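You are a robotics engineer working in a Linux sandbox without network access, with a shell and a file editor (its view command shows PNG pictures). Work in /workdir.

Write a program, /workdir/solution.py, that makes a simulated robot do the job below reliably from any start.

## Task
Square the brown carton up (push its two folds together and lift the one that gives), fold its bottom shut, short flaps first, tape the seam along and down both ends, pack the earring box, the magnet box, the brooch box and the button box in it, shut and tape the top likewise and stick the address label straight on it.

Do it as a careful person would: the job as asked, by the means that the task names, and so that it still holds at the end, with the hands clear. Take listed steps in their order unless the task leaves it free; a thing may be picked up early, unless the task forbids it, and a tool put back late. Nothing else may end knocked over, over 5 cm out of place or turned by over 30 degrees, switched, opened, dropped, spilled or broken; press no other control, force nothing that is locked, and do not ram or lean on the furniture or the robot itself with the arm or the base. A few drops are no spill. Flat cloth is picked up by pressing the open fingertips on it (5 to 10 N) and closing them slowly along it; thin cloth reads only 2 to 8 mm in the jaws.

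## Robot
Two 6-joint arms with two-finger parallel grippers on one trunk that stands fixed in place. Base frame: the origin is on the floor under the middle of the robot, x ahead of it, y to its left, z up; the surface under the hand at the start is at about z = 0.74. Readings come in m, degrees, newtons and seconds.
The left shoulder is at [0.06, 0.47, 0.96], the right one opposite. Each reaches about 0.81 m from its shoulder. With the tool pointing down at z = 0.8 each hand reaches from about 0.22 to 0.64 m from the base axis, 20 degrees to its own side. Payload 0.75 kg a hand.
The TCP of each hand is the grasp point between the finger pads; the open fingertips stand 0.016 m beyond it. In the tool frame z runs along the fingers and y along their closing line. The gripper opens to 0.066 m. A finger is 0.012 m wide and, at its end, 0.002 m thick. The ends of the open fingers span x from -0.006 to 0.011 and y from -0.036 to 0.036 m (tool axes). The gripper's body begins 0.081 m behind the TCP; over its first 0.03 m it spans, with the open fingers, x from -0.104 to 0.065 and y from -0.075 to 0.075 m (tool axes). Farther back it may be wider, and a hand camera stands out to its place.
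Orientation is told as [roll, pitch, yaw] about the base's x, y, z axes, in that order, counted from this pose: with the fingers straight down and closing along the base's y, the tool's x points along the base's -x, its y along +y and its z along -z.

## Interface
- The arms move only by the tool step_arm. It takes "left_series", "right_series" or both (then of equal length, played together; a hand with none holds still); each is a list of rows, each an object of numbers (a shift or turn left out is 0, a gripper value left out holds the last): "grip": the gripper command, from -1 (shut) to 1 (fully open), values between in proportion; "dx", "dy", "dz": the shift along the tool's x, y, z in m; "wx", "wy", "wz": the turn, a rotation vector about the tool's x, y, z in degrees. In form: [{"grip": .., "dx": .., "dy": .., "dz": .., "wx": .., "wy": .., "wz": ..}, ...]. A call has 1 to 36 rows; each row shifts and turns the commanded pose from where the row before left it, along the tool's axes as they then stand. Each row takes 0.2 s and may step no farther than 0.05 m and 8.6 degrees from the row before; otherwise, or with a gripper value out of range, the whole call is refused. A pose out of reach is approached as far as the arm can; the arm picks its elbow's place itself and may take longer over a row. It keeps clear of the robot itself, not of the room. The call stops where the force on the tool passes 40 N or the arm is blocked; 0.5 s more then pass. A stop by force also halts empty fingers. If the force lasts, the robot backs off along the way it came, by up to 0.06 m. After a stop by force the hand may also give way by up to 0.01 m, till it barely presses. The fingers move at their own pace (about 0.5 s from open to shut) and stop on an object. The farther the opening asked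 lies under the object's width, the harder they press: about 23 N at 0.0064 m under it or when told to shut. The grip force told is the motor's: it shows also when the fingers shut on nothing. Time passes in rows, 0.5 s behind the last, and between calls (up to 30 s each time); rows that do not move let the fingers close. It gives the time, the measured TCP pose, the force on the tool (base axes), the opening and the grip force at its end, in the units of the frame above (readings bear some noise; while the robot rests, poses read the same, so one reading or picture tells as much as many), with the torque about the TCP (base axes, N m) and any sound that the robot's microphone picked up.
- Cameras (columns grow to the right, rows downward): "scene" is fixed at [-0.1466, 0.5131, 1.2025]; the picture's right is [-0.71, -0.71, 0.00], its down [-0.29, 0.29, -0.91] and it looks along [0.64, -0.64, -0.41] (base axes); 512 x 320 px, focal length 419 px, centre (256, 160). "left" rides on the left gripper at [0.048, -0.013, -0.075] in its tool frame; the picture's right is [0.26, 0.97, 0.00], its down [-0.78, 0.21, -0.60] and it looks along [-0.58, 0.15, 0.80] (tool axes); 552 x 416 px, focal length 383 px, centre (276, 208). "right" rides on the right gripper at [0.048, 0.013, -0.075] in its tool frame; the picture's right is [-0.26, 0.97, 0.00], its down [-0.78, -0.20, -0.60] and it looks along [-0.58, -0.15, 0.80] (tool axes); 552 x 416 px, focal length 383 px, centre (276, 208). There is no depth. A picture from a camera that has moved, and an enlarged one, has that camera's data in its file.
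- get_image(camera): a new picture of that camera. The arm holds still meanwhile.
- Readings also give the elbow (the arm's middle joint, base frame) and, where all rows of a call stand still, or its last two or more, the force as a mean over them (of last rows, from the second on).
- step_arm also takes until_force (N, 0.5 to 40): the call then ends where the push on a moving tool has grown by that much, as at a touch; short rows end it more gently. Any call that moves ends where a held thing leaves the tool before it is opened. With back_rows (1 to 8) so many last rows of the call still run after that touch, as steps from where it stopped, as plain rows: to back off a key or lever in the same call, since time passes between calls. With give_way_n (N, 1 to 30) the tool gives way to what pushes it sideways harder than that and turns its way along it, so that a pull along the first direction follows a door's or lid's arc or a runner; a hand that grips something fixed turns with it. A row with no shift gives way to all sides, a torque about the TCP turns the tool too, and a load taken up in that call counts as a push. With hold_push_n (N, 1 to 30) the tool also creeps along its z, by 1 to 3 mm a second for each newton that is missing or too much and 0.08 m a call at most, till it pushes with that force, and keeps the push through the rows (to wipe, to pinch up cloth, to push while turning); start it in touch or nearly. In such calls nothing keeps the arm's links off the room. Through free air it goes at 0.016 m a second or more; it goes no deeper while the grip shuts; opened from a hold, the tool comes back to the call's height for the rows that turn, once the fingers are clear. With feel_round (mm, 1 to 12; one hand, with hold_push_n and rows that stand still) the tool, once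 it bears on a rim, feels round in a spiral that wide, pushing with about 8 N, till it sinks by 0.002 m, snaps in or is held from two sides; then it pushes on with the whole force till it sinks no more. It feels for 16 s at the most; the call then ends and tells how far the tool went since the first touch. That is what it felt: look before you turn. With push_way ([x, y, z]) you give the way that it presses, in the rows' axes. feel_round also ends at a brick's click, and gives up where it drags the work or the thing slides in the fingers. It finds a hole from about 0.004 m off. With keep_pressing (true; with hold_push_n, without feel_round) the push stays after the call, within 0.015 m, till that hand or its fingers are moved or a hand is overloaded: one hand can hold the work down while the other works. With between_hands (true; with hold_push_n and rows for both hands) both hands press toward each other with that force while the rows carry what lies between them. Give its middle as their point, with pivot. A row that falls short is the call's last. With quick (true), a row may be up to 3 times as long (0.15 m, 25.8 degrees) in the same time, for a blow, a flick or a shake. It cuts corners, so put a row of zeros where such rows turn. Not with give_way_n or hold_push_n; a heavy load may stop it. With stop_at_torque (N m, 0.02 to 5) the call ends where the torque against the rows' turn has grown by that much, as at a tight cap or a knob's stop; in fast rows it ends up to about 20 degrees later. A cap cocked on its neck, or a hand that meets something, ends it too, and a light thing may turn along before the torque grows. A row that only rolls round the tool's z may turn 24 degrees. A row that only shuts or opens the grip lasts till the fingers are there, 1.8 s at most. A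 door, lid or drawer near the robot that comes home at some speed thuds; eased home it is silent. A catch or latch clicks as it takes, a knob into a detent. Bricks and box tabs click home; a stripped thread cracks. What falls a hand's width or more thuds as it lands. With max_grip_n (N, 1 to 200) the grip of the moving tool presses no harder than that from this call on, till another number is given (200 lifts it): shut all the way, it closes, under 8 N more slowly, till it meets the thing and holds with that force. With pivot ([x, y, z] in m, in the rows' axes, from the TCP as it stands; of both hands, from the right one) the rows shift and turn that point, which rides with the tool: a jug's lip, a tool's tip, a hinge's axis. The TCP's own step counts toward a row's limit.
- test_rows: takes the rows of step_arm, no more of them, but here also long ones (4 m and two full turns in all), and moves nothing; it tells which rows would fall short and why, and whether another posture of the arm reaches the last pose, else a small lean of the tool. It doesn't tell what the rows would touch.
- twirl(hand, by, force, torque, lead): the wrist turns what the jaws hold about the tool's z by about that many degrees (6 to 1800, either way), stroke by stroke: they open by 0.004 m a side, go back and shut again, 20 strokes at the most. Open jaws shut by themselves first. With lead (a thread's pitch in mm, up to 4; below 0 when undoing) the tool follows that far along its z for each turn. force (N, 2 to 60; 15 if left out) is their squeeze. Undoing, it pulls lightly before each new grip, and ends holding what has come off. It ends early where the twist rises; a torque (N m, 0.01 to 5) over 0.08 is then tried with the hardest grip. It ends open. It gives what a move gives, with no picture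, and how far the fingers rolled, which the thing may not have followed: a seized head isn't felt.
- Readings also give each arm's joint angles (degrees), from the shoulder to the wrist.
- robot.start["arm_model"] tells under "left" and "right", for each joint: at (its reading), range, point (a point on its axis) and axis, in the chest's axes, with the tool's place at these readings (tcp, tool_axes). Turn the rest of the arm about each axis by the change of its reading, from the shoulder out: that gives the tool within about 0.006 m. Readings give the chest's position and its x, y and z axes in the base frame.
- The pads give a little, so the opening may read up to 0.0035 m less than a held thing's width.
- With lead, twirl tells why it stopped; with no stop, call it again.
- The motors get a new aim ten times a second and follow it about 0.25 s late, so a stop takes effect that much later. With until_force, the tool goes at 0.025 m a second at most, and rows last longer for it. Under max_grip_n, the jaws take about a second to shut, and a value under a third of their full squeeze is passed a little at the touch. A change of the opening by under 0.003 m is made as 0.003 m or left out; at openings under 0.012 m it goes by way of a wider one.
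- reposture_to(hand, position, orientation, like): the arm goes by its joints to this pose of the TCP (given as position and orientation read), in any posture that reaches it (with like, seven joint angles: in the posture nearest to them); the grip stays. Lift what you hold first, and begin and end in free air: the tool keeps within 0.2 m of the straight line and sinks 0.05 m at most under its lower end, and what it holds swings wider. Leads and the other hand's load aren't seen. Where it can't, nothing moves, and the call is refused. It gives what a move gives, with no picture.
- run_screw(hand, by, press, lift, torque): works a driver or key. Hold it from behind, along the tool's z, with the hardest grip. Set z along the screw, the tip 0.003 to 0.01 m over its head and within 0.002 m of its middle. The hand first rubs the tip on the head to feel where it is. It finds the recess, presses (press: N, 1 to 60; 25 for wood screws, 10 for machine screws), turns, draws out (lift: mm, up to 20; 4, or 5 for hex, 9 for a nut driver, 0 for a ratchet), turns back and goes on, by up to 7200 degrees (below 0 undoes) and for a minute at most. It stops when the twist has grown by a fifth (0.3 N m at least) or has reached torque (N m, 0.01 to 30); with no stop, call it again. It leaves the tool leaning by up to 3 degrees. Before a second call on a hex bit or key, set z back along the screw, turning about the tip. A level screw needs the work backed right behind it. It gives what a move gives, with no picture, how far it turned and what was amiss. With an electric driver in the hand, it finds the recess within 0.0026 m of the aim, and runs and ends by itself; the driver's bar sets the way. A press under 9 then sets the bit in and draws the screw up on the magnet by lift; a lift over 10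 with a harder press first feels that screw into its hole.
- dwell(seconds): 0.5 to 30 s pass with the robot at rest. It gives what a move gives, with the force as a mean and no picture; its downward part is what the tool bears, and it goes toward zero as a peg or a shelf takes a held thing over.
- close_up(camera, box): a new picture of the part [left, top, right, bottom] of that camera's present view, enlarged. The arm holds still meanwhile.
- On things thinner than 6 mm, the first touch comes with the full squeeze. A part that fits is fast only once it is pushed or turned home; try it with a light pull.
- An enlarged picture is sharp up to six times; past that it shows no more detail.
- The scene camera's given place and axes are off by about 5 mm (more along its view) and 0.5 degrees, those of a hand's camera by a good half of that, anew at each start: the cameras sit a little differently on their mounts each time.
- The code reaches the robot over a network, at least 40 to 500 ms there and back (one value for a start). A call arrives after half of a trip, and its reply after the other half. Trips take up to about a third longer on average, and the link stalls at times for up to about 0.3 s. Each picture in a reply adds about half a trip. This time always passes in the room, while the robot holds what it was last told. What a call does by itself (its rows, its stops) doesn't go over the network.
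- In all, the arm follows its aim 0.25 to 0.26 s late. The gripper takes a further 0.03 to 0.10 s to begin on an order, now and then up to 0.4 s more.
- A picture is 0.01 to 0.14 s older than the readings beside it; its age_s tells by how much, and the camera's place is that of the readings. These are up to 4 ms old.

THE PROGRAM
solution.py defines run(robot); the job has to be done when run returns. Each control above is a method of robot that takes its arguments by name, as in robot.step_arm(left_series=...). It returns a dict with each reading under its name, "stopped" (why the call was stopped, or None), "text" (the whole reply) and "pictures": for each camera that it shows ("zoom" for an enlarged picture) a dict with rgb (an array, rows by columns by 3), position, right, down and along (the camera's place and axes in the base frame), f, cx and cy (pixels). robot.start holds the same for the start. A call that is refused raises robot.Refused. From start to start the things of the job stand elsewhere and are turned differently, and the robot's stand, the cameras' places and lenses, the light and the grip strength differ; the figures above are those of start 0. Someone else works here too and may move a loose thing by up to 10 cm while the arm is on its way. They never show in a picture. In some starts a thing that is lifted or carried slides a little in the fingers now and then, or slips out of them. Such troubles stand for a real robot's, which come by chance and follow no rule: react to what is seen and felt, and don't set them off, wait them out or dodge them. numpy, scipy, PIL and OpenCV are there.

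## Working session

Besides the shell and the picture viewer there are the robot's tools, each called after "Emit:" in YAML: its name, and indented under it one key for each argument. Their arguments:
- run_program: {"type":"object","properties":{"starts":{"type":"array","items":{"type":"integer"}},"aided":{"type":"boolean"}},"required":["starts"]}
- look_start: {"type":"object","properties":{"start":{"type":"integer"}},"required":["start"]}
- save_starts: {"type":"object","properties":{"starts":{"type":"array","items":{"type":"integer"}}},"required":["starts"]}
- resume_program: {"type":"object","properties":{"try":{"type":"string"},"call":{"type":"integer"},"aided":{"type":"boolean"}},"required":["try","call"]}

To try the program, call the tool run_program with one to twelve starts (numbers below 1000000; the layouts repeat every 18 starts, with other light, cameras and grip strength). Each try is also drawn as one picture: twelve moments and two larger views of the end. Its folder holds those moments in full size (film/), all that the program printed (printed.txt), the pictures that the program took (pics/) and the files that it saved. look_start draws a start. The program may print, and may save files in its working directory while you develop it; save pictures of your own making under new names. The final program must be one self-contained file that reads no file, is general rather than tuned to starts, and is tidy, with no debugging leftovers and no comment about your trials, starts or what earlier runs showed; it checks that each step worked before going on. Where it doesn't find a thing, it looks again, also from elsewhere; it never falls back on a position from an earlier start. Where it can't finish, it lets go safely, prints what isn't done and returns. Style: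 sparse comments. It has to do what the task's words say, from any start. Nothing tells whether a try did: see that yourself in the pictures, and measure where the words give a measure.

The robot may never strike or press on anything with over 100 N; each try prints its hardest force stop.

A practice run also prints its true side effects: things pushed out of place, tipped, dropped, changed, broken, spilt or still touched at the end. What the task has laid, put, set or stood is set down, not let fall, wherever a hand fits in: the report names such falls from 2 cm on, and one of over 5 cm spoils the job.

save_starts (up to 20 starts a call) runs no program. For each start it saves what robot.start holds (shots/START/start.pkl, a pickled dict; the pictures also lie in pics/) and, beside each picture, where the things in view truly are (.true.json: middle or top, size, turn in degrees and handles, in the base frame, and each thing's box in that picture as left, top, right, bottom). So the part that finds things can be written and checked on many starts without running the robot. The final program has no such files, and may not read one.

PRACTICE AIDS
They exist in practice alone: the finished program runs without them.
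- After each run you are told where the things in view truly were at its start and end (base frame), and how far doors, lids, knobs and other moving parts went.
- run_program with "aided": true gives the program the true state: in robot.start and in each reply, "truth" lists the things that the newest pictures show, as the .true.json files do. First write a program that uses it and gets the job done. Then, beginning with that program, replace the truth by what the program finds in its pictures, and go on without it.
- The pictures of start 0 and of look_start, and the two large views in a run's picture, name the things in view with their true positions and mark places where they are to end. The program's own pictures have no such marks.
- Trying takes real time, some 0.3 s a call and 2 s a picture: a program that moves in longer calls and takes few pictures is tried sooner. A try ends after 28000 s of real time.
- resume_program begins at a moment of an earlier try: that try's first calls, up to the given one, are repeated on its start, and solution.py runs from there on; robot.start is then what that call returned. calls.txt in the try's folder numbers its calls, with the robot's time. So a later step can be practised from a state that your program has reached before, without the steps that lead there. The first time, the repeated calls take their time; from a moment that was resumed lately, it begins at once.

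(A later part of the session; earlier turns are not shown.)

```bash
cd /workdir; cat src/13_things.py src/14_plan.py src/20_calib.py src/30_see.py
```

```text
# ---------------------------------------------------------------- the things

def flat(x, y, yaw, z=TABLE):
    return Pose((x, y, z), spin(2, yaw))


class Thing:
    """A rigid thing made of cuboids, each given as (low corner, high corner)."""

    def __init__(self, pose, parts):
        self.pose, self.parts, self.angles, self.outlines = pose, parts, np.zeros(0), {}

    def blocks(self):
        return [Block(self.pose, low, high) for low, high in self.parts]

    def corner_points(self):
        return np.vstack([b.pose @ (CUBE * b.half) for b in self.blocks()])

    def outline(self):
        """Points all over the thing; twins of the same shape share them."""
        shape = self.angles.round().tobytes()
        if shape not in self.outlines:
            self.outlines[shape] = self.pose.inv @ np.vstack([b.points(0.035) for b in self.blocks()])
        return self.pose @ self.outlines[shape]

    def at(self, pose):
        twin = copy.copy(self)
        twin.pose, twin.angles = pose, self.angles.copy()
        return twin

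    @property
    def yaw(self):
        return heading(self.pose.R[:, 0])


class Carton(Thing):
    """The frame has x along the long walls and z toward the bottom; flap angles count inward from straight on."""
    LONG, WIDE, BOARD, FLAP = 0.21, 0.15, 0.0035, 0.076
    HINGE = 0.048, 0.044
    END, SIDE, LID = LONG / 2 + BOARD, WIDE / 2 + BOARD, HINGE[0] + BOARD

    def __init__(self, pose, shear=2.0):
        super().__init__(pose, None)
        self.angles = np.r_[shear, np.zeros(8)]

    @property
    def shear(self):
        return self.angles[0]

    @property
    def roll(self):
        return int(wrap(90 * round(heading(self.pose.R[2, [2, 1]]) / 90)))

    @property
    def upper(self):
        """The angles of the upper flaps, long and short by turns."""
        return self.angles[1:5] if self.pose.R[2, 2] > 0 else self.angles[5:]

    @property
    def middle(self):
        return Pose(self.pose @ self.corners().mean(0), self.pose.R)

    @property
    def lid(self):
        """Frame on the upper face as it is when shut, x along the seam."""
        return Pose(self.middle.p + self.LID * Z, spin(2, self.yaw))

    def folded(self, first, angle):
        twin = self.at(self.pose)
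        twin.upper[first::2] = angle
        return twin

    @property
    def ground(self):
        """Frame on the table under the wall that the carton lies on at first."""
        return flat(*self.pose.p[:2], self.yaw)

    def laid(self, ground):
        return self.at(ground @ self.ground.inv @ self.pose)

    def sheared(self, angle):
        twin = self.at(self.pose)
        twin.angles[0] = angle
        return twin

    def resting(self, x, y, yaw, roll):
        twin = self.at(Pose(0 * Z, spin(2, yaw) @ spin(0, roll)))
        low = twin.corner_points()[:, 2].min()
        return twin.at(twin.pose + np.r_[vec(x, y) - twin.middle.p[:2], TABLE - low])

    def corners(self):
        """Hinge lines counter-clockwise; the first wall is the one that lay on the table."""
        a, b = vec(-self.LONG, -self.WIDE, 0) / 2, vec(self.LONG, -self.WIDE, 0) / 2
        rise = self.WIDE * spin(2, self.shear)[:, 0]
        return np.array([a, b, b + rise, a + rise])

    def blocks(self):
        blocks, corners = [], self.corners()
        for k in range(4):
            a, b = corners[[k, (k + 1) % 4]]
            wall = self.pose @ Pose((a + b) / 2, spin(2, heading(b - a)))
            half, high = norm(b - a) / 2, self.HINGE[k % 2]
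            blocks.append(Block(wall, (-half, -self.BOARD, -high), (half, 0, high)))
            for end, angle in zip((1, -1), self.angles[1 + k::4]):
                blocks.append(Block(wall @ Pose(end * high * Z, spin(0, -end * angle)),
                                    (self.BOARD - half, -self.BOARD, 0), (half - self.BOARD, 0, end * self.FLAP)))
        return blocks


BOXES = {'earring box': (0.052, 0.052, 0.026), 'magnet box': (0.075, 0.05, 0.03),
         'brooch box': (0.062, 0.05, 0.024), 'button box': (0.08, 0.045, 0.028)}
GUN = [((-0.153, -0.027, -0.013), (-0.033, -0.006, 0.013)), ((-0.02, -0.044, -0.025), (0.087, 0.062, 0.025)),
       ((0.085, -0.062, -0.029), (0.153, -0.015, 0.029))]
ROLLER, ROLLER_RADIUS = vec(0.1405, -0.0495, 0), 0.013
GUN_GRIP = Pose((-0.0525, -0.019, -0.0065), spin(1, -53) @ spin(2, 180) @ DOWN)
FEEDER = [((-0.06, -0.059, 0), (0.06, 0.059, 0.075)), ((-0.038, -0.083, 0.073), (0.038, 0.031, 0.076))]


def box(name, pose):
    length, width, height = BOXES[name]
    return Thing(pose, [((-length / 2, -width / 2, 0), (length / 2, width / 2, height))])


def leaflet(foot):
    return Thing(foot @ Pose(0 * Z, spin(1, 36)), [((0, -0.21, 0), (0.004, 0.21, 0.328))])


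def fixtures(rig):
    origin = Pose(0 * Z)
    robot = [((-0.4, -0.7, 0), (0.186, 0.7, 0.84))] + [(a.shoulder - (0.07, 0.07, 0.2), a.shoulder + (0.06, 0.07, 0.04))
                                                    for a in rig.arms.values()]
    beyond = [((0.8, -1, 0), (1.0, 1, 1.6)), ((0.24, 0.38, 0), (1.0, 1, 0.815)), ((0.58, 0.48, 0), (1.0, 1, 1.05))]
    return {'table': Thing(origin, [((0.19, -1, 0), (1.0, 1, TABLE))]), 'robot': Thing(origin, robot),
            'beyond': Thing(origin, beyond)}


# ---------------------------------------------------------------- planning

class Room:
    """What one arm has to keep clear of; only its fingers and their load may meet what it is to touch."""

    def __init__(self, rig, hand, touch=(), instead=None, beside=None):
        self.arm = rig.arms[hand]
        blocks = {name: thing.blocks() for name, thing in {**rig.things, **(instead or {})}.items() if thing}
        self.everything = Solid([b for group in blocks.values() for b in group])
        self.untouchable = Solid([b for name, group in blocks.items() if name not in touch for b in group])
        other = rig.arms[HANDS[1 - HANDS.index(hand)]]
        beside = [other.q] if beside is None else beside
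        self.others = [[np.concatenate(part) for part in zip(*(other.body(q - offset) for q in beside))] for offset in (0, other.offset)]
        self.trunk = Solid(blocks['robot'])

    def clearance(self, qs, gap=None):
        centres, radii = self.arm.body(np.atleast_2d(qs), gap)
        gaps = [solid.distance(centres[:, part].reshape(-1, 3)).reshape(len(centres), -1) - radii[part]
                for solid, part in ((self.everything, np.s_[:27]), (self.untouchable, np.s_[27:]))]
        gaps.append(between((centres[:, :7], radii[:7]), (centres[:, 12:], radii[12:])))
        # The robot guards itself by its readings, so those need room as well.
        read = self.arm.body(np.atleast_2d(qs) - self.arm.offset, gap)[0]
        gaps.append(self.trunk.distance(read[:, 7:27].reshape(-1, 3)).reshape(len(read), -1) - radii[7:27] + 0.004)
        gaps += [between((mine, radii), other) - 0.008 for mine, other in zip((centres, read), self.others) if other]
        return np.hstack(gaps).min(1)

    def rate(self, poses, gap=None):
        """The better wrist posture for a way through the poses, as (score, joint angles); below 0 it can't be done."""
        best = -9.0, None
        for q in self.arm.postures(poses[0]):
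            if self.arm.margin(q) < 0:
                continue
            qs = self.arm.track(poses, q)
            slack = min(self.arm.margin(qs) / 12, (self.arm.bend(qs).min() - 10) / 15, 1)
            if slack > max(best[0], 0) - 0.3:
                slack = min(slack, self.clearance(qs, gap).min() / 0.02)
                if slack > 0:
                    slack *= 1 - np.abs(q - self.arm.q).sum() / 4000
            if slack > best[0]:
                best = slack, qs
        return best

    def path(self, start, goal, margin):
        """Corners of a joint space path that keeps the margin, or nearly as much as its ends do."""
        arm, rng = self.arm, np.random.default_rng(0)
        ends = np.array([start, goal])
        given = self.clearance(ends) - 0.002
        least = arm.uprightness(ends).min() - 0.2

        def free(a, b):
            qs = np.linspace(a, b, int(np.abs(b - a) @ arm.SWEEP / 0.015) + 2)
            need = np.minimum(margin, (given + 0.08 * (np.abs(qs[:, None] - ends) @ arm.SWEEP)).min(1))
            return (all((self.clearance(qs[k::4]) >= need[k::4]).all() for k in range(min(4, len(qs))))
                    and arm.uprightness(qs).min() > least)

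        def trace(tree, k):
            return [] if k is None else trace(tree, tree[k][1]) + [tree[k][0]]

        def grow(tree, to, reach):
            k = int((np.abs(np.array([node[0] for node in tree]) - to) @ arm.SWEEP).argmin())
            share = min(1.0, reach / (np.abs(to - tree[k][0]) @ arm.SWEEP + 1e-9))
            q = tree[k][0] + (to - tree[k][0]) * share
            if free(tree[k][0], q):
                tree.append((q, k))
                return q

        if free(start, goal):
            return [start, goal]
        trees = [(start, None)], [(goal, None)]
        for attempt in range(3000):
            mine, theirs = trees[attempt % 2], trees[1 - attempt % 2]
            spread = vec(15, 20, 20, 20, 20, 20) * rng.uniform(0.2, 1.5 + attempt / 300)
            to = start + (goal - start) * rng.integers(3) / 2 + rng.normal(size=6) * spread - vec(0, 10, 0, 0, 0, 0)
            q = grow(mine, np.clip(to, arm.LOW + vec(8, 60, 40, 8, 8, 8), arm.HIGH - 8), rng.choice([0.08, 0.25, 1.0]))
            if q is not None and grow(theirs, q, 9.0) is not None:
                corners = trace(trees[0], len(trees[0]) - 1) + trace(trees[1], len(trees[1]) - 1)[-2::-1]
                for _ in range(40):
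                    i, j = sorted(rng.integers(len(corners) - 1, size=2))
                    a, b = (corners[k] + (corners[k + 1] - corners[k]) * rng.random() for k in (i, j))
                    if i < j and len(corners) - (j - i) < 6 and free(a, b):
                        corners[i + 1:j + 1] = a, b
                    k = rng.integers(len(corners))
                    if 0 < k < len(corners) - 1 and free(corners[k - 1], corners[k + 1]):
                        del corners[k]
                return corners


def between(a, b):
    """For each sphere of a, the gap to the nearest sphere of b."""
    return (np.linalg.norm(a[0][..., None, :] - b[0][..., None, :, :], axis=-1) - b[1]).min(-1) - a[1]


def each(value, hand):
    return value.get(hand) if isinstance(value, dict) else value


class Mover(Rig):
    """Adds moves that keep clear of the known things."""

    def __init__(self, robot):
        super().__init__(robot)
        self.things = fixtures(self)

    def travel(self, hand, q, gap=None):
        arm = self.arms[hand]
        pace = 0.024 if arm.load else 0.035
        if gap is not None and gap < arm.gap - 0.003:
            self.grip(hand, gap)
        room = Room(self, hand)
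        corners = room.path(arm.q, q, 0.025) or room.path(arm.q, q, 0.01)
        if corners is None:
            raise Trouble(f'no free way for the {hand} arm')
        arm.bias = np.zeros(6)
        track = []
        for a, b in zip(corners, corners[1:]):
            tips = arm.body(np.linspace(a, b, 9))[0][:, 10:]
            length = np.linalg.norm(np.diff(tips, axis=0), axis=2).max(1).sum()
            track += list(np.linspace(a, b, int(max(length / pace, np.abs(b - a).max() / (200 * pace))) + 2)[1:]) + [b]
        self.play({hand: track}, rest=1)
        if gap is not None and gap > arm.gap + 0.003:
            self.grip(hand, gap)

    def choose(self, way, options, gap=None, touch=(), instead=None, beside=(), enough=0.85, least=0.0):
        """The best of the options (cost, *choices), for which way gives each hand's poses; as (choices, joint tracks)."""
        rooms, best = {}, (least, None)
        for cost, *choices in sorted(options, key=lambda option: option[0]):
            if best[1] and best[0] > enough * (1 - cost):
                break
            score, tracks, ways = 1 - cost, {}, way(*choices)
            for hand, poses in (ways or {}).items():
                if hand not in rooms:
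                    rooms[hand] = Room(self, hand, touch, instead, beside)
                slack, tracks[hand] = rooms[hand].rate(poses, each(gap, hand))
                score = min(score, slack * (1 - cost))
                if score <= best[0]:
                    break
            if ways and score > best[0]:
                best = score, (choices, tracks)
        return best[1]

    def enter(self, way, options, what, gap=None, touch=(), instead=None, beside=(), enough=0.85):
        """Goes to the first poses of the best option and gives its choices; the other arm makes room unless it works beside."""
        chosen = self.choose(way, options, gap, touch, instead, beside, enough)
        if chosen is None:
            raise Trouble(f'no way to {what}')
        choices, tracks = chosen
        for hand, other in (HANDS, HANDS[::-1]):
            if other in tracks and not len(beside):
                needed = tracks[other][:1] if hand in tracks else tracks[other]
                centres, radii = self.arms[other].body(needed)
                if between((centres, radii), self.arms[hand].body(self.arms[hand].q)).min() < 0.04:
                    self.withdraw(hand)
        for hand, qs in tracks.items():
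            self.travel(hand, qs[0], each(gap, hand))
        return choices

    def withdraw(self, hand):
        arm = self.arms[hand]
        self.travel(hand, min(arm.postures(Pose((0.3, 0.36 * arm.side, 1.02), rpy(0, -25, 0))), key=lambda q: norm(q - arm.q)))


# ---------------------------------------------------------------- calibration

def features(view):
    grey = cv2.cvtColor(view.rgb, cv2.COLOR_RGB2GRAY)
    grey = cv2.convertScaleAbs(grey, alpha=200.0 / max(np.percentile(grey, 98), 20))
    points, marks = cv2.SIFT_create(1500, contrastThreshold=0.012).detectAndCompute(grey, view.clear.astype(np.uint8))
    if marks is None:
        return np.zeros((0, 2)), np.zeros((0, 128), np.float32)
    return np.array([k.pt for k in points]) - 0.25, np.sqrt(marks / (marks.sum(1, keepdims=True) + 1e-9))


def link_features(views, found, slack):
    """Tracks of features that look alike and whose rays meet within slack (radians)."""
    rays = [v.rays(f[0]) for v, f in zip(views, found)]
    rays = [r / np.linalg.norm(r, axis=1, keepdims=True) for r in rays]
    links = []
    for i, a in enumerate(views):
        for j, b in enumerate(views[:i]):
            base = b.pose.p - a.pose.p
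            if min(len(rays[i]), len(rays[j])) < 2 or norm(base) < 0.01:
                continue
            cost = 2 - 2 * found[i][1] @ found[j][1].T
            planes = np.cross(base, rays[i])
            planes /= np.linalg.norm(planes, axis=1, keepdims=True)
            cost[np.abs(planes @ rays[j].T) > slack] = 4
            best = cost.argmin(1)
            two = np.partition(cost, 1, axis=1)
            own = np.arange(len(best))
            good = (two[:, 0] < 0.55 * np.minimum(two[:, 1], 0.45)) & (cost.argmin(0)[best] == own)
            own, best = own[good], best[good]
            if slack > 0.02:
                if len(own) < 10:
                    continue
                flat = lambda v, px: (px - v.centre) / v.f
                kept = cv2.findEssentialMat(flat(a, found[i][0][own]), flat(b, found[j][0][best]), np.eye(3),
                                            cv2.RANSAC, 0.999, 1.2 / a.f)[1]
                if kept is None or kept.sum() < 10:
                    continue
                own, best = own[kept[:, 0] > 0], best[kept[:, 0] > 0]
            links += [((i, int(m)), (j, int(n))) for m, n in zip(own, best)]
    groups = {}
    for a, b in links:
        ga, gb = groups.setdefault(a, {a[0]: a[1]}), groups.setdefault(b, {b[0]: b[1]})
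        if ga is not gb and not ga.keys() & gb.keys():
            ga.update(gb)
            groups.update({item: ga for item in gb.items()})
    points, sightings = [], []
    for group in {id(g): g for g in groups.values()}.values():
        across = [np.eye(3) - np.outer(rays[i][k], rays[i][k]) for i, k in group.items()]
        if np.linalg.eigvalsh(sum(across))[0] < 0.01:
            continue
        p = np.linalg.solve(sum(across), sum(Q @ views[i].pose.p for Q, i in zip(across, group)))
        if TABLE - 0.08 < p[2] < 1.1 and 0.2 < p[0] < 1.0:
            sightings += [(i, len(points), *found[i][0][k]) for i, k in group.items()]
            points.append(p)
    return np.array(points), np.array(sightings)


def adjust(rig, views, points, sightings, blur):
    """Bundle adjustment of the joint offsets, the camera mounts and the scene camera."""
    which, point, pixels = sightings[:, 0].astype(int), sightings[:, 1].astype(int), sightings[:, 2:]
    focal = np.array([v.f for v in views])[which, None]
    centre = np.array([v.centre for v in views])[which]
    spread = np.r_[np.tile([1.0, 1.0, 1.0, 3.0, 3.0, 4.0] + [0.004] * 3 + [0.25] * 3, 2), [0.007] * 3, [0.5] * 3]
    scene_told = Camera(rig.robot.start['pictures']['scene']).pose

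    def state():
        parts = [np.r_[a.offset, a.mount.p, rotvec(a.mount.R)] for a in rig.arms.values()]
        d = scene_told.inv @ rig.scene.pose
        return np.r_[parts[0], parts[1], d.p, rotvec(d.R)]

    def apply(x):
        for arm, v in zip(rig.arms.values(), x[:24].reshape(2, 12)):
            arm.offset, arm.mount = v[:6].copy(), Pose(v[6:9], turn(v[9:]))
        rig.scene.pose = scene_told @ Pose(x[24:27], turn(x[27:]))
        for v in views:
            v.pose = rig.scene.pose if v.name == 'scene' else rig.arms[v.name].true_camera(v.told, v.read_q)

    x = state()
    for step in range(24):
        apply(x)
        moves = np.zeros((len(views), 6, 30))
        for v, m in zip(views, moves):
            first = {'left': 6, 'right': 18, 'scene': 24}[v.name]
            m[:3, first:first + 3], m[3:, first + 3:first + 6] = v.pose.R, np.radians(v.pose.R)
            if v.name != 'scene':
                arm = rig.arms[v.name]
                _, directions, pivots = arm.chain(v.read_q + arm.offset)
                m[:, first - 6:first] = np.radians(np.c_[np.cross(directions, v.pose.p - pivots), directions].T)
        R = np.array([v.pose.R for v in views])[which]
        d = points[point] - np.array([v.pose.p for v in views])[which]
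        local = np.einsum('nji,nj->ni', R, d)
        depth = np.maximum(local[:, 2:], 0.02)
        error = centre + focal * local[:, :2] / depth - pixels
        miss = np.linalg.norm(error, axis=1)
        scale = max(0.6, blur * 0.75 ** step)
        weight = (local[:, 2] > 0.03) / (1 + (miss / scale / 2) ** 2) / scale
        lens = np.zeros((len(d), 2, 3))
        lens[:, 0, 0] = lens[:, 1, 1] = 1
        lens[:, :, 2] = -local[:, :2] / depth
        by_point = np.einsum('nij,nkj->nik', lens * (focal / depth * weight[:, None])[:, :, None], R)
        by_rig = np.concatenate([-by_point, np.cross(by_point, d[:, None, :])], 2) @ moves[which]
        V = np.tile(np.eye(3) * 100.0, (len(points), 1, 1))
        W, g = np.zeros((len(points), 30, 3)), np.zeros((len(points), 3))
        r = error * weight[:, None]
        np.add.at(V, point, by_point.transpose(0, 2, 1) @ by_point)
        np.add.at(W, point, by_rig.transpose(0, 2, 1) @ by_point)
        np.add.at(g, point, np.einsum('nij,ni->nj', by_point, r))
        Vi = np.linalg.inv(V)
        J = by_rig.reshape(-1, 30)
        trust = 0.25
        H = trust * (J.T @ J - np.einsum('pik,pjk->ij', W @ Vi, W)) + np.diag(spread ** -2.0)
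        b = trust * (J.T @ r.ravel() - np.einsum('pik,pk->i', W @ Vi, g)) + x / spread ** 2
        dx = -np.linalg.solve(H, b)
        points = points - np.einsum('pij,pj->pi', Vi, g + dx @ W)
        x = x + dx
    apply(x)
    return points, miss, np.linalg.inv(H)


def calibrate(rig, views):
    """Returns the landmarks, how many sightings agree per view, and the uncertainty."""
    found = [features(v) for v in views]
    for slack, blur in ((0.17, 25.0), (0.012, 3.0), (0.005, 1.0)):
        points, sightings = link_features(views, found, slack)
        if len(points) < 30:
            raise Trouble('too little is seen to calibrate the arms')
        points, miss, covariance = adjust(rig, views, points, sightings, blur)
    good = sightings[miss < 1.2].astype(int)
    for arm in rig.arms.values():
        arm.rebase()
    return points[np.bincount(good[:, 1], minlength=len(points)) >= 3], np.bincount(good[:, 0], minlength=len(views)), covariance


SURVEY = {
    'left': [(-61, -18, 122, 22, 26, -78), (-60, -20, 142, 44, 29, -71), (-24, 9, 82, -32, 93, -51),
             (-33, 26, 65, -40, 97, -66), (-29, 29, 57, -16, 93, 16), (-27, 39, 61, -40, 102, 28),
             (-1, 31, 76, -54, 108, 58), (10, 11, 122, -57, 77, 19), (-39, -12, 125, -71, 22, -26),
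             (-47, -7, 130, -17, 22, 39), (4, -18, 152, -77, 49, 75)],
    'right': [(24, 25, 75, 39, 87, 20), (5, -7, 102, 34, 83, 76), (-28, -2, 98, 37, 94, 43),
              (-9, 16, 86, 63, 102, 3), (-44, -27, 119, 44, 80, -61), (-34, -16, 128, 38, 83, -90),
              (24, -33, 151, 73, 23, -38), (51, 7, 93, 5, 71, -30), (46, 7, 75, -18, 97, -38),
              (60, 16, 59, -18, 108, 41), (67, -23, 126, -45, 38, 125)]}


def survey(rig):
    """Looks over the table from many postures and calibrates on what is seen."""
    for hand, arm in rig.arms.items():
        rig.reposture(hand, arm.inverse(Pose((0.33, 0.2 * arm.side, 1.07), DOWN), vec(0, 0, 90, 0, 90, 0)))
    views = []
    for left, right in zip(SURVEY['left'], SURVEY['right']):
        rig.swing(left=vec(*left), right=vec(*right), rest=2)
        views += [rig.look(h) for h in HANDS]
    views.append(rig.look('scene'))
    return views, calibrate(rig, views)


class Seer(Mover):
    pass
```

```bash
cd /workdir; cat src/40_job.py src/42_square.py
```

```text
# ---------------------------------------------------------------- the job

TIP = vec(0.003, 0, 0.016)


def with_point(R, point, at):
    """The tool pose with axes R that puts its own point at the given place."""
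    return Pose(at - R @ point, R)


class Job(Seer):
    @property
    def carton(self):
        return self.things['carton']

    def reach(self, name, way, options, what, gap=None, touch=(), instead=dict, **more):
        """Brings the hands to the start of the best way and looks again, till the thing is where it was planned for."""
        for attempt in range(4):
            choices = self.enter(way, options, what, gap, (name, *touch), instead(), **more)
            if self.observe(name) < 0.012:
                ways = way(*choices)
                self.move(**{h: poses[0] for h, poses in ways.items()}, rest=1)
                self.settle(*ways)
                return choices
        raise Trouble(f'the {name} does not stay in place')

    def along(self, ways, part, **options):
        return self.move(**{h: poses[part] for h, poses in ways.items()}, **options)

    def room_for(self, *placings, name='carton'):
        others = Solid([b for other, t in self.things.items() if other not in (name, 'table') for b in t.blocks()])
        return others.distance(np.vstack([thing.outline() for thing in placings])).min()

    # ------------------------------------------------------------ moving the carton

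    def clasp(self, arm, roll, slant, swing):
        """The fingertips bear on an end wall, so that the wrist has room for a quarter turn."""
        carton = self.carton
        R = spin(0, swing - (roll + carton.roll) / 2) @ spin(1, arm.side * (slant - 90)) @ spin(2, 90 - 90 * arm.side) @ DOWN
        return [carton.middle @ with_point(R, TIP * [-1, 1, 1], vec(-arm.side * (Carton.END + out), 0, -0.022 * (roll == -180)))
                for out in (0.025, -0.007)]

    def cage(self, arm, diagonal, lean, azimuth, flip):
        """The open fingers have an upright edge of the carton between them."""
        out = vec(-arm.side, diagonal * arm.side, 0)
        toward = spin(2, heading(out) + azimuth * diagonal) @ Y
        R = turn(lean * toward) @ spin(2, heading(out) + flip) @ DOWN
        tips = np.array([[(x, y, 0.016) for x in (-0.004, 0.01)] for y in (-0.033, 0.033)]) @ R.T
        inmost = (tips * out).min(1).max(0)
        on = self.carton.lid @ Pose(out * (vec(Carton.END, Carton.SIDE, 0) - inmost) - Z * (0.018 + tips[..., 2].max()), R)
        hand = np.delete(arm.hand(0.066), [17, 18, 21, 22], 0)
        if (Solid(self.carton.blocks()).distance(on @ hand[:, :3]) - hand[:, 3] * np.where(np.arange(len(hand)) < 17, 1.2, 0.5)).min() > 0:
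            return [on + self.carton.lid.R @ out * 0.022, on]

    def carry(self, places, roll):
        """Both hands roll the carton by a quarter turn, or slide it."""
        rolling, known = roll != self.carton.roll, {}

        def route(*place):
            carton = self.carton
            stops = [carton.resting(*s) for s in np.linspace((*carton.middle.p[:2], carton.yaw, carton.roll), (*place, roll), 9)]
            poses = [s.middle + 0.015 * rolling * Z for s in stops] + [stops[-1].middle - 0.003 * rolling * Z]
            return [pose @ stops[0].middle.inv for pose in poses] if self.room_for(*stops[2::2]) > 0.01 else None

        def way(place, grip):
            for key, make in ((place, route), (grip, lambda hold, *how: [hold(arm, *how) for arm in self.arms.values()])):
                if (self.carton, key) not in known:
                    known[self.carton, key] = make(*key)
            moves, holds = known[self.carton, place], known[self.carton, grip]
            if moves and all(holds):
                return {hand: [off, on] + [move @ on for move in moves] + [moves[-1] @ off] for hand, (off, on) in zip(HANDS, holds)}

        grips = ([(abs(swing) / 150 + (slant - 10) / 60, (self.clasp, roll, slant, swing)) for slant in (10, 16) for swing in (0, -15, 15)]
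                 if rolling else [(abs(lean - 32) / 200 + abs(azimuth - 30) / 200, (self.cage, diagonal, lean, azimuth, flip))
                                  for diagonal, lean, azimuth, flip in product((1, -1), (20, 32, 44, 56), (15, 30, 40), (0, 180))])
        options = [(cost + more, tuple(place), grip) for cost, *place in places for more, grip in grips]
        place, grip = self.reach('carton', way, options, 'move the carton', 0.066, instead=lambda: {'carton': None})
        ways, before = way(place, grip), self.carton
        if not ways:
            return
        self.along(ways, np.s_[1:2], step=0.008, rest=1)
        self.along(ways, np.s_[2:-1], step=0.014, twist=4, rest=2)
        self.along(ways, np.s_[-1:], step=0.008, rest=1)
        self.things['carton'] = before.resting(*place, roll)
        self.observe('carton', [before.resting(*place, before.roll)])

    def bring(self, roll, places):
        """Carries the carton till it stands at one of the places (cost, x, y, yaw), rolled as asked."""
        for attempt in range(6):
            carton = self.carton
            if carton.roll == roll and any(norm(carton.middle.p[:2] - (x, y)) < 0.015 and abs(carton.yaw - yaw) < 5
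                                           for cost, x, y, yaw in places if cost < 0.1 + attempt):
                return
            square_on = abs(carton.yaw + 90) < 30 or carton.roll == 90
            self.carry(places, carton.roll + int(np.clip(roll - carton.roll, -90, 90)) * square_on)
        raise Trouble('the carton cannot be brought into place')

    def bench(self, y=-0.03):
        return [(abs(dx) * 5 + abs(dy) * 3 + abs(turned) / 100, self.depth + dx, y + dy, turned - 88)
                for dx, dy, turned in product((0, -0.02, 0.02), (0, -0.025, 0.025), (0, 10))]

    # ------------------------------------------------------------ flaps

    def short_flaps(self, most):
        def tip(arm, side, aside, angle, off):
            lid, a, lean = self.carton.lid, np.radians(angle), np.interp(angle, (90, 135, 170), (30, 15, -3))
            R = spin(1, -arm.side * lean) @ spin(0, 15 * side) @ spin(2, 90 * side) @ DOWN
            u = 0.1065 - 0.04 * np.sin(a) + off * np.cos(a)
            return lid @ with_point(R, TIP, vec(-arm.side * u, side * aside, 0.04 * np.cos(a) + off * np.sin(a) - 0.0045))

        def way(side, aside):
            first = min(self.carton.upper[1::2].min() - 10, 60)
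            steps = [(first, 0.02)] + [(a, 0.004) for a in np.linspace(first, most, 14)] + [(a, 0.008) for a in np.linspace(most, 60, 8)]
            return {h: [tip(arm, side, aside, *step) for step in steps] for h, arm in self.arms.items()}

        options = [(abs(aside - 0.025) * 10, side, aside) for side in (1, -1) for aside in (0.025, 0.015)]
        ways = way(*self.reach('carton', way, options, 'fold the short flaps', 0.0,
                               instead=lambda: {'carton': self.carton.folded(1, most)}))
        self.along(ways, np.s_[1:15], step=0.012, rest=1)
        self.call('dwell', seconds=4)
        self.along(ways, np.s_[15:], step=0.015, rest=1)
        self.things['carton'] = self.carton.folded(1, most - 70)
        self.observe('carton')

    def long_flaps(self, to):
        """Folds both long flaps down, or spreads them if the angle is below 0."""
        face = np.sign(to)

        def tip(arm, side, lean, apart, angle, off):
            a, off = np.radians(angle), face * off
            R = spin(1, -arm.side * lean) @ spin(2, 90 - 90 * arm.side) @ DOWN
            v = 0.0765 - 0.06 * np.sin(a) + (off + face * 0.006) * np.cos(a)
            return self.carton.lid @ with_point(R, vec(0.009, 0, 0.016), vec(-arm.side * apart, side * arm.side * v, 0.06 * np.cos(a) + off * np.sin(a)))

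        def way(*choices):
            first = face * (face * self.carton.upper[::2]).min()
            steps = ([(first, 0.018)] + [(a, 0.004) for a in np.linspace(first, to, 10)] + [(to, -0.006)]
                     + [(a, 0.01) for a in np.linspace(to, to - face * 65, 4)])
            return {h: [tip(arm, *choices, *step) for step in steps] for h, arm in self.arms.items()}

        options = [(abs(lean - 42) / 60 + (apart - 0.04) * 10, side, lean, apart)
                   for side, lean, apart in product((1, -1), (42, 34, 50), (0.04, 0.055))]
        ways = way(*self.reach('carton', way, options, 'fold the long flaps', 0.0,
                               instead=lambda: {'carton': self.carton.folded(0, to)}))
        self.along(ways, np.s_[1:12], step=0.01, rest=1)
        self.call('dwell', seconds=4)
        self.along(ways, np.s_[12:], step=0.012, rest=1)
        self.things['carton'] = self.carton.folded(0, to - face * 40)
        self.observe('carton')

    def shut(self):
        for most in (160, 166, 172):
            if self.carton.upper[::2].max() > 15:
                self.long_flaps(-60)
            self.bring(self.carton.roll, self.bench())
            self.short_flaps(most)
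            if self.carton.upper[1::2].min() > 83:
                self.long_flaps(90)
                if self.carton.upper[::2].min() > 30:
                    return
        raise Trouble('the flaps do not fold')

    # ------------------------------------------------------------ boxes

    def box_way(self, name, hand):
        def way(turned, tilt, sway, off):
            pose = self.things[name].pose @ Pose(0 * Z, spin(2, turned)) @ Pose((off, 0, 0.022), spin(0, sway) @ spin(1, -tilt) @ DOWN)
            return {hand: [pose - 0.04 * pose.R[:, 2] + 0.02 * Z, pose, pose + 0.04 * Z]}
        return way

    def box_grips(self, name, packing=False):
        length, width, _ = BOXES[name]
        ways = product(range(0, 360, 90 if length == width else 180), *(((22, 27), (0,), (0,)) if packing else
                       ((22, 10, 0, 35, -15, 46, -30, -42), (0, 13, -13), (0, length / 2 - 0.017, 0.017 - length / 2))))
        return [(abs(tilt - 22) / 200 + abs(sway) / 35 + 0.15 * bool(off), turned, tilt, sway, off) for turned, tilt, sway, off in ways]

    def can_take(self, name, hand, packing=False):
        return self.choose(self.box_way(name, hand), self.box_grips(name, packing), 0.066, [name, 'table', 'beyond'], enough=0, least=0.1)

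    def take_box(self, name, hand, packing=False):
        way = self.box_way(name, hand)
        for attempt in range(4):
            _, on, above = way(*self.reach(name, way, self.box_grips(name, packing), f'pick the {name} up', 0.066, ['table', 'beyond']))[hand]
            self.move(**{hand: on}, step=0.012, rest=1)
            if abs(self.grip(hand, 0, rest=4, max_grip_n=14) - BOXES[name][1]) < 0.006:
                self.hold(hand, name)
                self.move(**{hand: above}, step=0.015, rest=1)
                if self.holds(hand, name):
                    return
            self.let_go(hand, 0.066)
            self.move(**{hand: above}, step=0.015, rest=1)
            self.observe(name)
        raise Trouble(f'the {name} cannot be picked up')

    def hold(self, hand, name, pose=None):
        arm, thing = self.arms[hand], self.things.pop(name)
        arm.load = name, thing.at(pose or arm.now.inv @ thing.pose)
        arm.held = np.vstack([b.spheres() for b in arm.load[1].blocks()])

    def holds(self, hand, name):
        return self.arms[hand].gap > 0.01

    def let_go(self, hand, gap):
        arm = self.arms[hand]
        if arm.load:
            self.things[arm.load[0]] = arm.load[1].at(arm.now @ arm.load[1].pose)
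        arm.load, arm.held, arm.weight = None, np.zeros((0, 4)), 0.0
        self.grip(hand, gap, rest=2)

    def box_grip(self, hand):
        """The tool in the frame of the box it holds, that frame turned so that x runs across the jaws."""
        grip = self.arms[hand].load[1].pose.inv
        return Pose(0 * Z, spin(2, -90 * round((heading(grip.R[:, 1]) - 90) / 90))) @ grip

    def set_down(self, name, hand, places):
        """Sets the held box down at one of the places (cost, x, y), with room for fingers at it and its neighbours."""
        fingers = lambda pose: Block(pose, (-0.014, -0.047, 0), (0.014, 0.047, 0.02))
        others = {other: t for other, t in self.things.items() if other not in ('table', 'beyond')}
        solid = Solid([b for t in others.values() for b in t.blocks()] + [fingers(t.pose) for other, t in others.items() if other in BOXES])
        outline, grip = box(name, Pose(0 * Z)).blocks()[0].points(0.015), self.box_grip(hand)

        def way(x, y, yaw):
            place = flat(x, y, yaw)
            points = place @ outline
            if points[:, 0].min() > self.edge and points[:, 1].max() < 0.355 and solid.distance(points).min() > 0.008:
                return {hand: [place @ grip + Z * up for up in (0.05, -0.002)]}

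        options = [(cost + 0.03 * (yaw % 90 > 0), x, y, yaw) for cost, x, y in places for yaw in range(0, 360, 30)]
        above, on = way(*self.enter(way, options, f'put the {name} aside', touch=['table', 'beyond'], enough=0.3))[hand]
        self.settle(hand)
        self.move(**{hand: on}, step=0.01, rest=2)
        self.let_go(hand, 0.066)
        self.move(**{hand: above}, step=0.015, rest=1)
        self.observe(name)

    def park(self, name):
        if not self.can_take(name, 'left') and self.can_take(name, 'right'):
            self.take_box(name, 'right')
            self.set_down(name, 'right', [(np.hypot(x - 0.34, y - 0.02) * 3, x, y)
                                          for x, y in product(np.arange(0.29, 0.46, 0.02), np.arange(-0.08, 0.12, 0.02))])
        self.take_box(name, 'left')
        self.set_down(name, 'left', [((0.33 - y) * 3 + abs(x - self.edge) * 0.3, x, y)
                                     for x, y in product(self.edge + np.arange(0.027, 0.3, 0.015), np.arange(0.2, 0.331, 0.016))])

    def pack(self, name, side, under):
        length, width, height = BOXES[name]
        self.take_box(name, 'left', packing=True)

        def way():
            floor = self.carton.lid - Z * (2 * Carton.LID - Carton.BOARD - under)
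            place = floor @ Pose(Y * side * (Carton.WIDE / 2 - length / 2 - 0.003), spin(2, side * 90))
            inward = floor.R[:, 1] * -side
            return {'left': [place @ self.box_grip('left') + inward * a + Z * up for a, up in
                             ((0.012, 0.15 - under), (0.012, 0.1 - under), (0.006, 0.07 - under), (0, 0.03), (0, -0.002))]}

        self.reach('carton', way, [(0,)], f'pack the {name}', touch=[*BOXES, 'table'])
        poses = way()['left']
        self.move(left=poses[1:], step=0.01, rest=2)
        self.let_go('left', width + 0.008)
        self.move(left=[poses[-1] + 0.03 * Z] + poses[-3::-1], step=0.015, rest=1)
        self.observe(name)

    # ------------------------------------------------------------ squaring up

    def feel_table(self, hand, pose):
        """How far above the pose the fingers stand when they touch the table."""
        return -self.press(hand, pose, -4 * Z, pose.p)

    def scoop_way(self, carton, u, lean, level=(0, 0)):
        """The left fingers pin the rim of the undermost flap while a right finger lifts the fold that gives."""
        ground = carton.ground
        R = spin(0, 25) @ spin(1, -lean) @ DOWN
        pin = [ground @ with_point(R, vec(0.003 + 0.008 * np.sign(lean), -0.002, 0.016), vec(u, v, z + level[0]))
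               for v, z in ((-0.131, 0.035), (-0.132, 0), (-0.131, 0.0065), (-0.117, 0.0065), (-0.116, -0.002))]

        def finger(u, z, tilt=42):
            return ground @ with_point(spin(2, 90) @ spin(0, tilt) @ spin(2, 0) @ DOWN, TIP - 0.034 * Y, vec(u, -0.02, z + level[1]))

        arc = [finger(0.106 + 0.142 * np.cos(np.radians(a)), 0.003 + 0.142 * np.sin(np.radians(a)), 42 + 0.3 * a) for a in range(0, 46, 5)]
        return {'left': pin, 'right': [finger(0.275, 0.035), finger(0.275, 0.0008), finger(0.272, 0.003)] + arc + arc[-2:2:-1] + [finger(0.285, 0.04)]}

    def push_way(self, carton, azimuth, lean, level=(0, 0)):
        """The left fingers back one fold; the right ones push the other toward it and on past square."""
        ground = carton.ground
        R = spin(2, azimuth) @ spin(1, -lean) @ DOWN
        back = [ground @ with_point(R, TIP + 0.006 * X, vec(u, -0.025, z + level[0])) for u, z in ((-0.125, 0.04), (-0.12, 0.005), (-0.113, -0.001))]

        def fold(angle):
            return vec(0.107 + 0.152 * np.cos(np.radians(angle)), -0.025, 0.006 + level[1] + 0.15 * np.sin(np.radians(angle)))

        def finger(side, at):
            return ground @ with_point(spin(2, 90) @ spin(0, 28) @ DOWN, TIP + side * 0.0225 * Y, at)

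        outer = lambda a, ahead=0.006: finger(-1, fold(a) - ahead * unit(fold(a) - fold(0) + 0.364 * X) - (0.006, 0, 0.015))
        inner = lambda a, deep: finger(1, fold(a) + (max(a - 95, 0) * 0.0005 - 0.046, 0, -deep))
        first = max(carton.shear, 12)
        over = [inner(a, 0.006) for a in np.linspace(83, 135, 12)] + [inner(a, 0.004) for a in np.linspace(135, 80, 8)] + [inner(80, -0.045)]
        if first > 70:
            return {'right': [inner(first, -0.045), inner(first, 0.004)] + over}
        return {'left': back, 'right': [outer(first, -0.03) + 0.03 * Z, outer(first, -0.02)] + [outer(a) for a in np.linspace(first, 80, 14)] + over}

    SCOOPS = [(abs(u + 0.01) * 5 + lean / 200, u, lean) for u in (-0.01, -0.04, 0.02) for lean in (0, 20, 35, 44)]
    PUSHES = [(abs(azimuth) / 100 + (46 - lean) / 30, azimuth, lean) for azimuth in (0, 15, -15, 30) for lean in (46, 42)]

    def squarable(self, carton, spare):
        sheared = [carton.sheared(angle) for angle in (2, 135)]
        return (self.room_for(*sheared) > 0.003 + spare
                and all(self.choose(lambda *choices: way(carton, *choices), options, gap, ['carton', 'table'], {'carton': carton}, enough=0, least=0.05 + 35 * spare)
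                        for way, options, gap in ((self.scoop_way, self.SCOOPS, {'left': 0, 'right': 0.066}),
                                                  (self.push_way, self.PUSHES, {'left': 0, 'right': 0.045}))))

    def drag_way(self, start, shift, pivot=0.0, angle=0.0, lean=0.0):
        """The right fingertips drag the flat carton, as it would lie shifted by start; the left ones hold the point it turns about."""
        carton = self.carton
        ground, slope = carton.ground + start, np.sin(np.radians(carton.shear))
        stops = [ground.about(ground @ (pivot * X), Z * angle * s) + shift * s for s in np.linspace(0, 1, 7)]
        if self.room_for(*map(carton.laid, stops[::2])) < min(0.006, self.room_for(carton) - 0.001):
            return None
        tips = [stop @ with_point(spin(2, 90) @ DOWN, TIP, vec(0.19, 0, 0.007 + 0.15 * slope)) for stop in stops]
        ways = {'right': [tips[0] + 0.04 * Z] + tips}
        if angle:
            pin = with_point(spin(2, -90) @ spin(1, -lean) @ DOWN, TIP + 0.006 * X, ground @ vec(pivot, 0, 0.007 + (pivot + 0.105) * slope))
            ways['left'] = [pin + 0.04 * Z, pin]
        return ways

    def drag(self, *move):
        self.reach('carton', lambda: self.drag_way(0, *move), [(0,)], 'slide the flat carton', {'left': 0, 'right': 0.066}, ['table'])
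        ways = self.drag_way(0, *move)
        beyond = {hand: self.press(hand, poses[1], -7 * Z, poses[1].p) for hand, poses in ways.items()}
        tips = ways['right'][1:]
        self.move(right=[self.right.bearing(tip - beyond['right'] * Z, 3 * unit(tips[-1].p - tips[-2].p + 1e-9) - 7 * Z) for tip in tips[1:]],
                  step=0.01, twist=3, rest=2)
        self.things['carton'] = self.carton.laid(tips[-1] @ tips[0].inv @ self.carton.ground)
        self.lift_off(*ways)
        self.observe('carton')

    def lay_out(self):
        """Brings the flat carton to where both hands have room to square it up."""
        goal = None
        for attempt in range(12):
            carton = self.carton
            here = np.r_[carton.ground.p[:2], carton.yaw]
            there = goal is not None and norm((goal - here) * (1, 1, 0.003)) < 0.012
            if self.squarable(carton, 0 if there or attempt > 5 else 0.005):
                return
            if goal is None or not self.squarable(carton.laid(flat(*goal)), 0.002):
                places = sorted(np.array(list(product(np.arange(0.4, 0.48, 0.0075), np.arange(-0.21, 0, 0.02), range(-113, -75, 4)))),
                                key=lambda place: norm((place - here) * (1, 1, 0.002)) + 0.06 * (abs(place[2] - here[2]) > 3))
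                goal = next((place for spare in (0.01, 0.006, 0.002) for place in places if self.squarable(carton.laid(flat(*place)), spare)), None)
            if goal is None:
                break
            angle = goal[2] - here[2]
            options = [(0.6 * (1 - share) + np.hypot(dx, dy) * 3 + 0.2 * bool(dx or dy), vec(dx, dy, 0), 0, pivot, angle * share, lean)
                       for dx, dy, share, pivot, lean in product((0, -0.025, 0.025, -0.05, 0.05), (0, 0.04, 0.08), (1, 0.6, 0.3), (0.02, -0.07), (30, 46))]
            chosen = abs(angle) > 2 and self.choose(self.drag_way, options, 0.0, ['carton', 'table'], enough=0.4, least=0.05)
            if not chosen:
                self.drag(np.r_[(goal - here)[:2], 0])
            elif chosen[0][0].any():
                self.drag(chosen[0][0])
            else:
                self.drag(*chosen[0][1:])
        raise Trouble('there is no room to square the carton up')

    def lift_fold(self, level):
        self.lay_out()
        way = lambda *choices: self.scoop_way(self.carton, *choices, level)
        choices = self.reach('carton', way, self.SCOOPS, 'lift a fold', {'left': 0, 'right': 0.066}, ['table'])
        for k, hand in enumerate(HANDS):
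            level[k] += self.feel_table(hand, way(*choices)[hand][1])
        pin, scoop = way(*choices).values()
        self.move(left=pin[2] + 0.006 * Z, right=scoop[2] + 0.006 * Z)
        self.move(left=pin[2], right=scoop[2], rest=1)
        self.settle(*HANDS, within=0.001)
        self.move(left=pin[3], step=0.005, rest=1)
        self.press('left', pin[3] - 0.003 * Z, -9 * Z, pin[3] @ TIP)
        self.move(right=scoop[3], step=0.005, rest=1)
        self.move(right=scoop[4:], step=0.012, rest=1)
        self.move(left=[pin[2] + 0.008 * Z, pin[0]], rest=1)
        self.things['carton'] = self.carton.sheared(15)

    def push_folds(self, level):
        way = lambda *choices: self.push_way(self.carton, *choices, level)
        ways = way(*self.reach('carton', way, self.PUSHES, 'push the folds together', {'left': 0, 'right': 0.045}, ['table'],
                               lambda: {'carton': self.carton.sheared(min(self.carton.shear, 12))}))
        back, push = ways.get('left'), ways['right']
        self.move(left=back and back[1:], right=[push[1]] * 2, step=0.01, rest=1)
        self.move(right=push[2:-20], step=0.015, rest=1)
        self.things['carton'] = self.carton.sheared(135)
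        if back:
            self.move(left=[back[1] + 0.01 * Z, back[0] - 0.12 * self.carton.pose.R[:, 0] + 0.02 * Z])
        self.move(right=push[-20:-9], step=0.015, rest=1)
        self.call('dwell', seconds=5)
        self.move(right=push[-9:], step=0.015, rest=1)
        self.things['carton'] = self.carton.sheared(88)

    def square(self):
        level = [0.0, 0.0]
        for attempt in range(9):
            if abs(self.carton.shear - 90) < 3 + attempt:
                return
            (self.lift_fold if self.carton.shear < 8 else self.push_folds)(level)
            self.observe('carton')
        raise Trouble('the carton does not square up')
```

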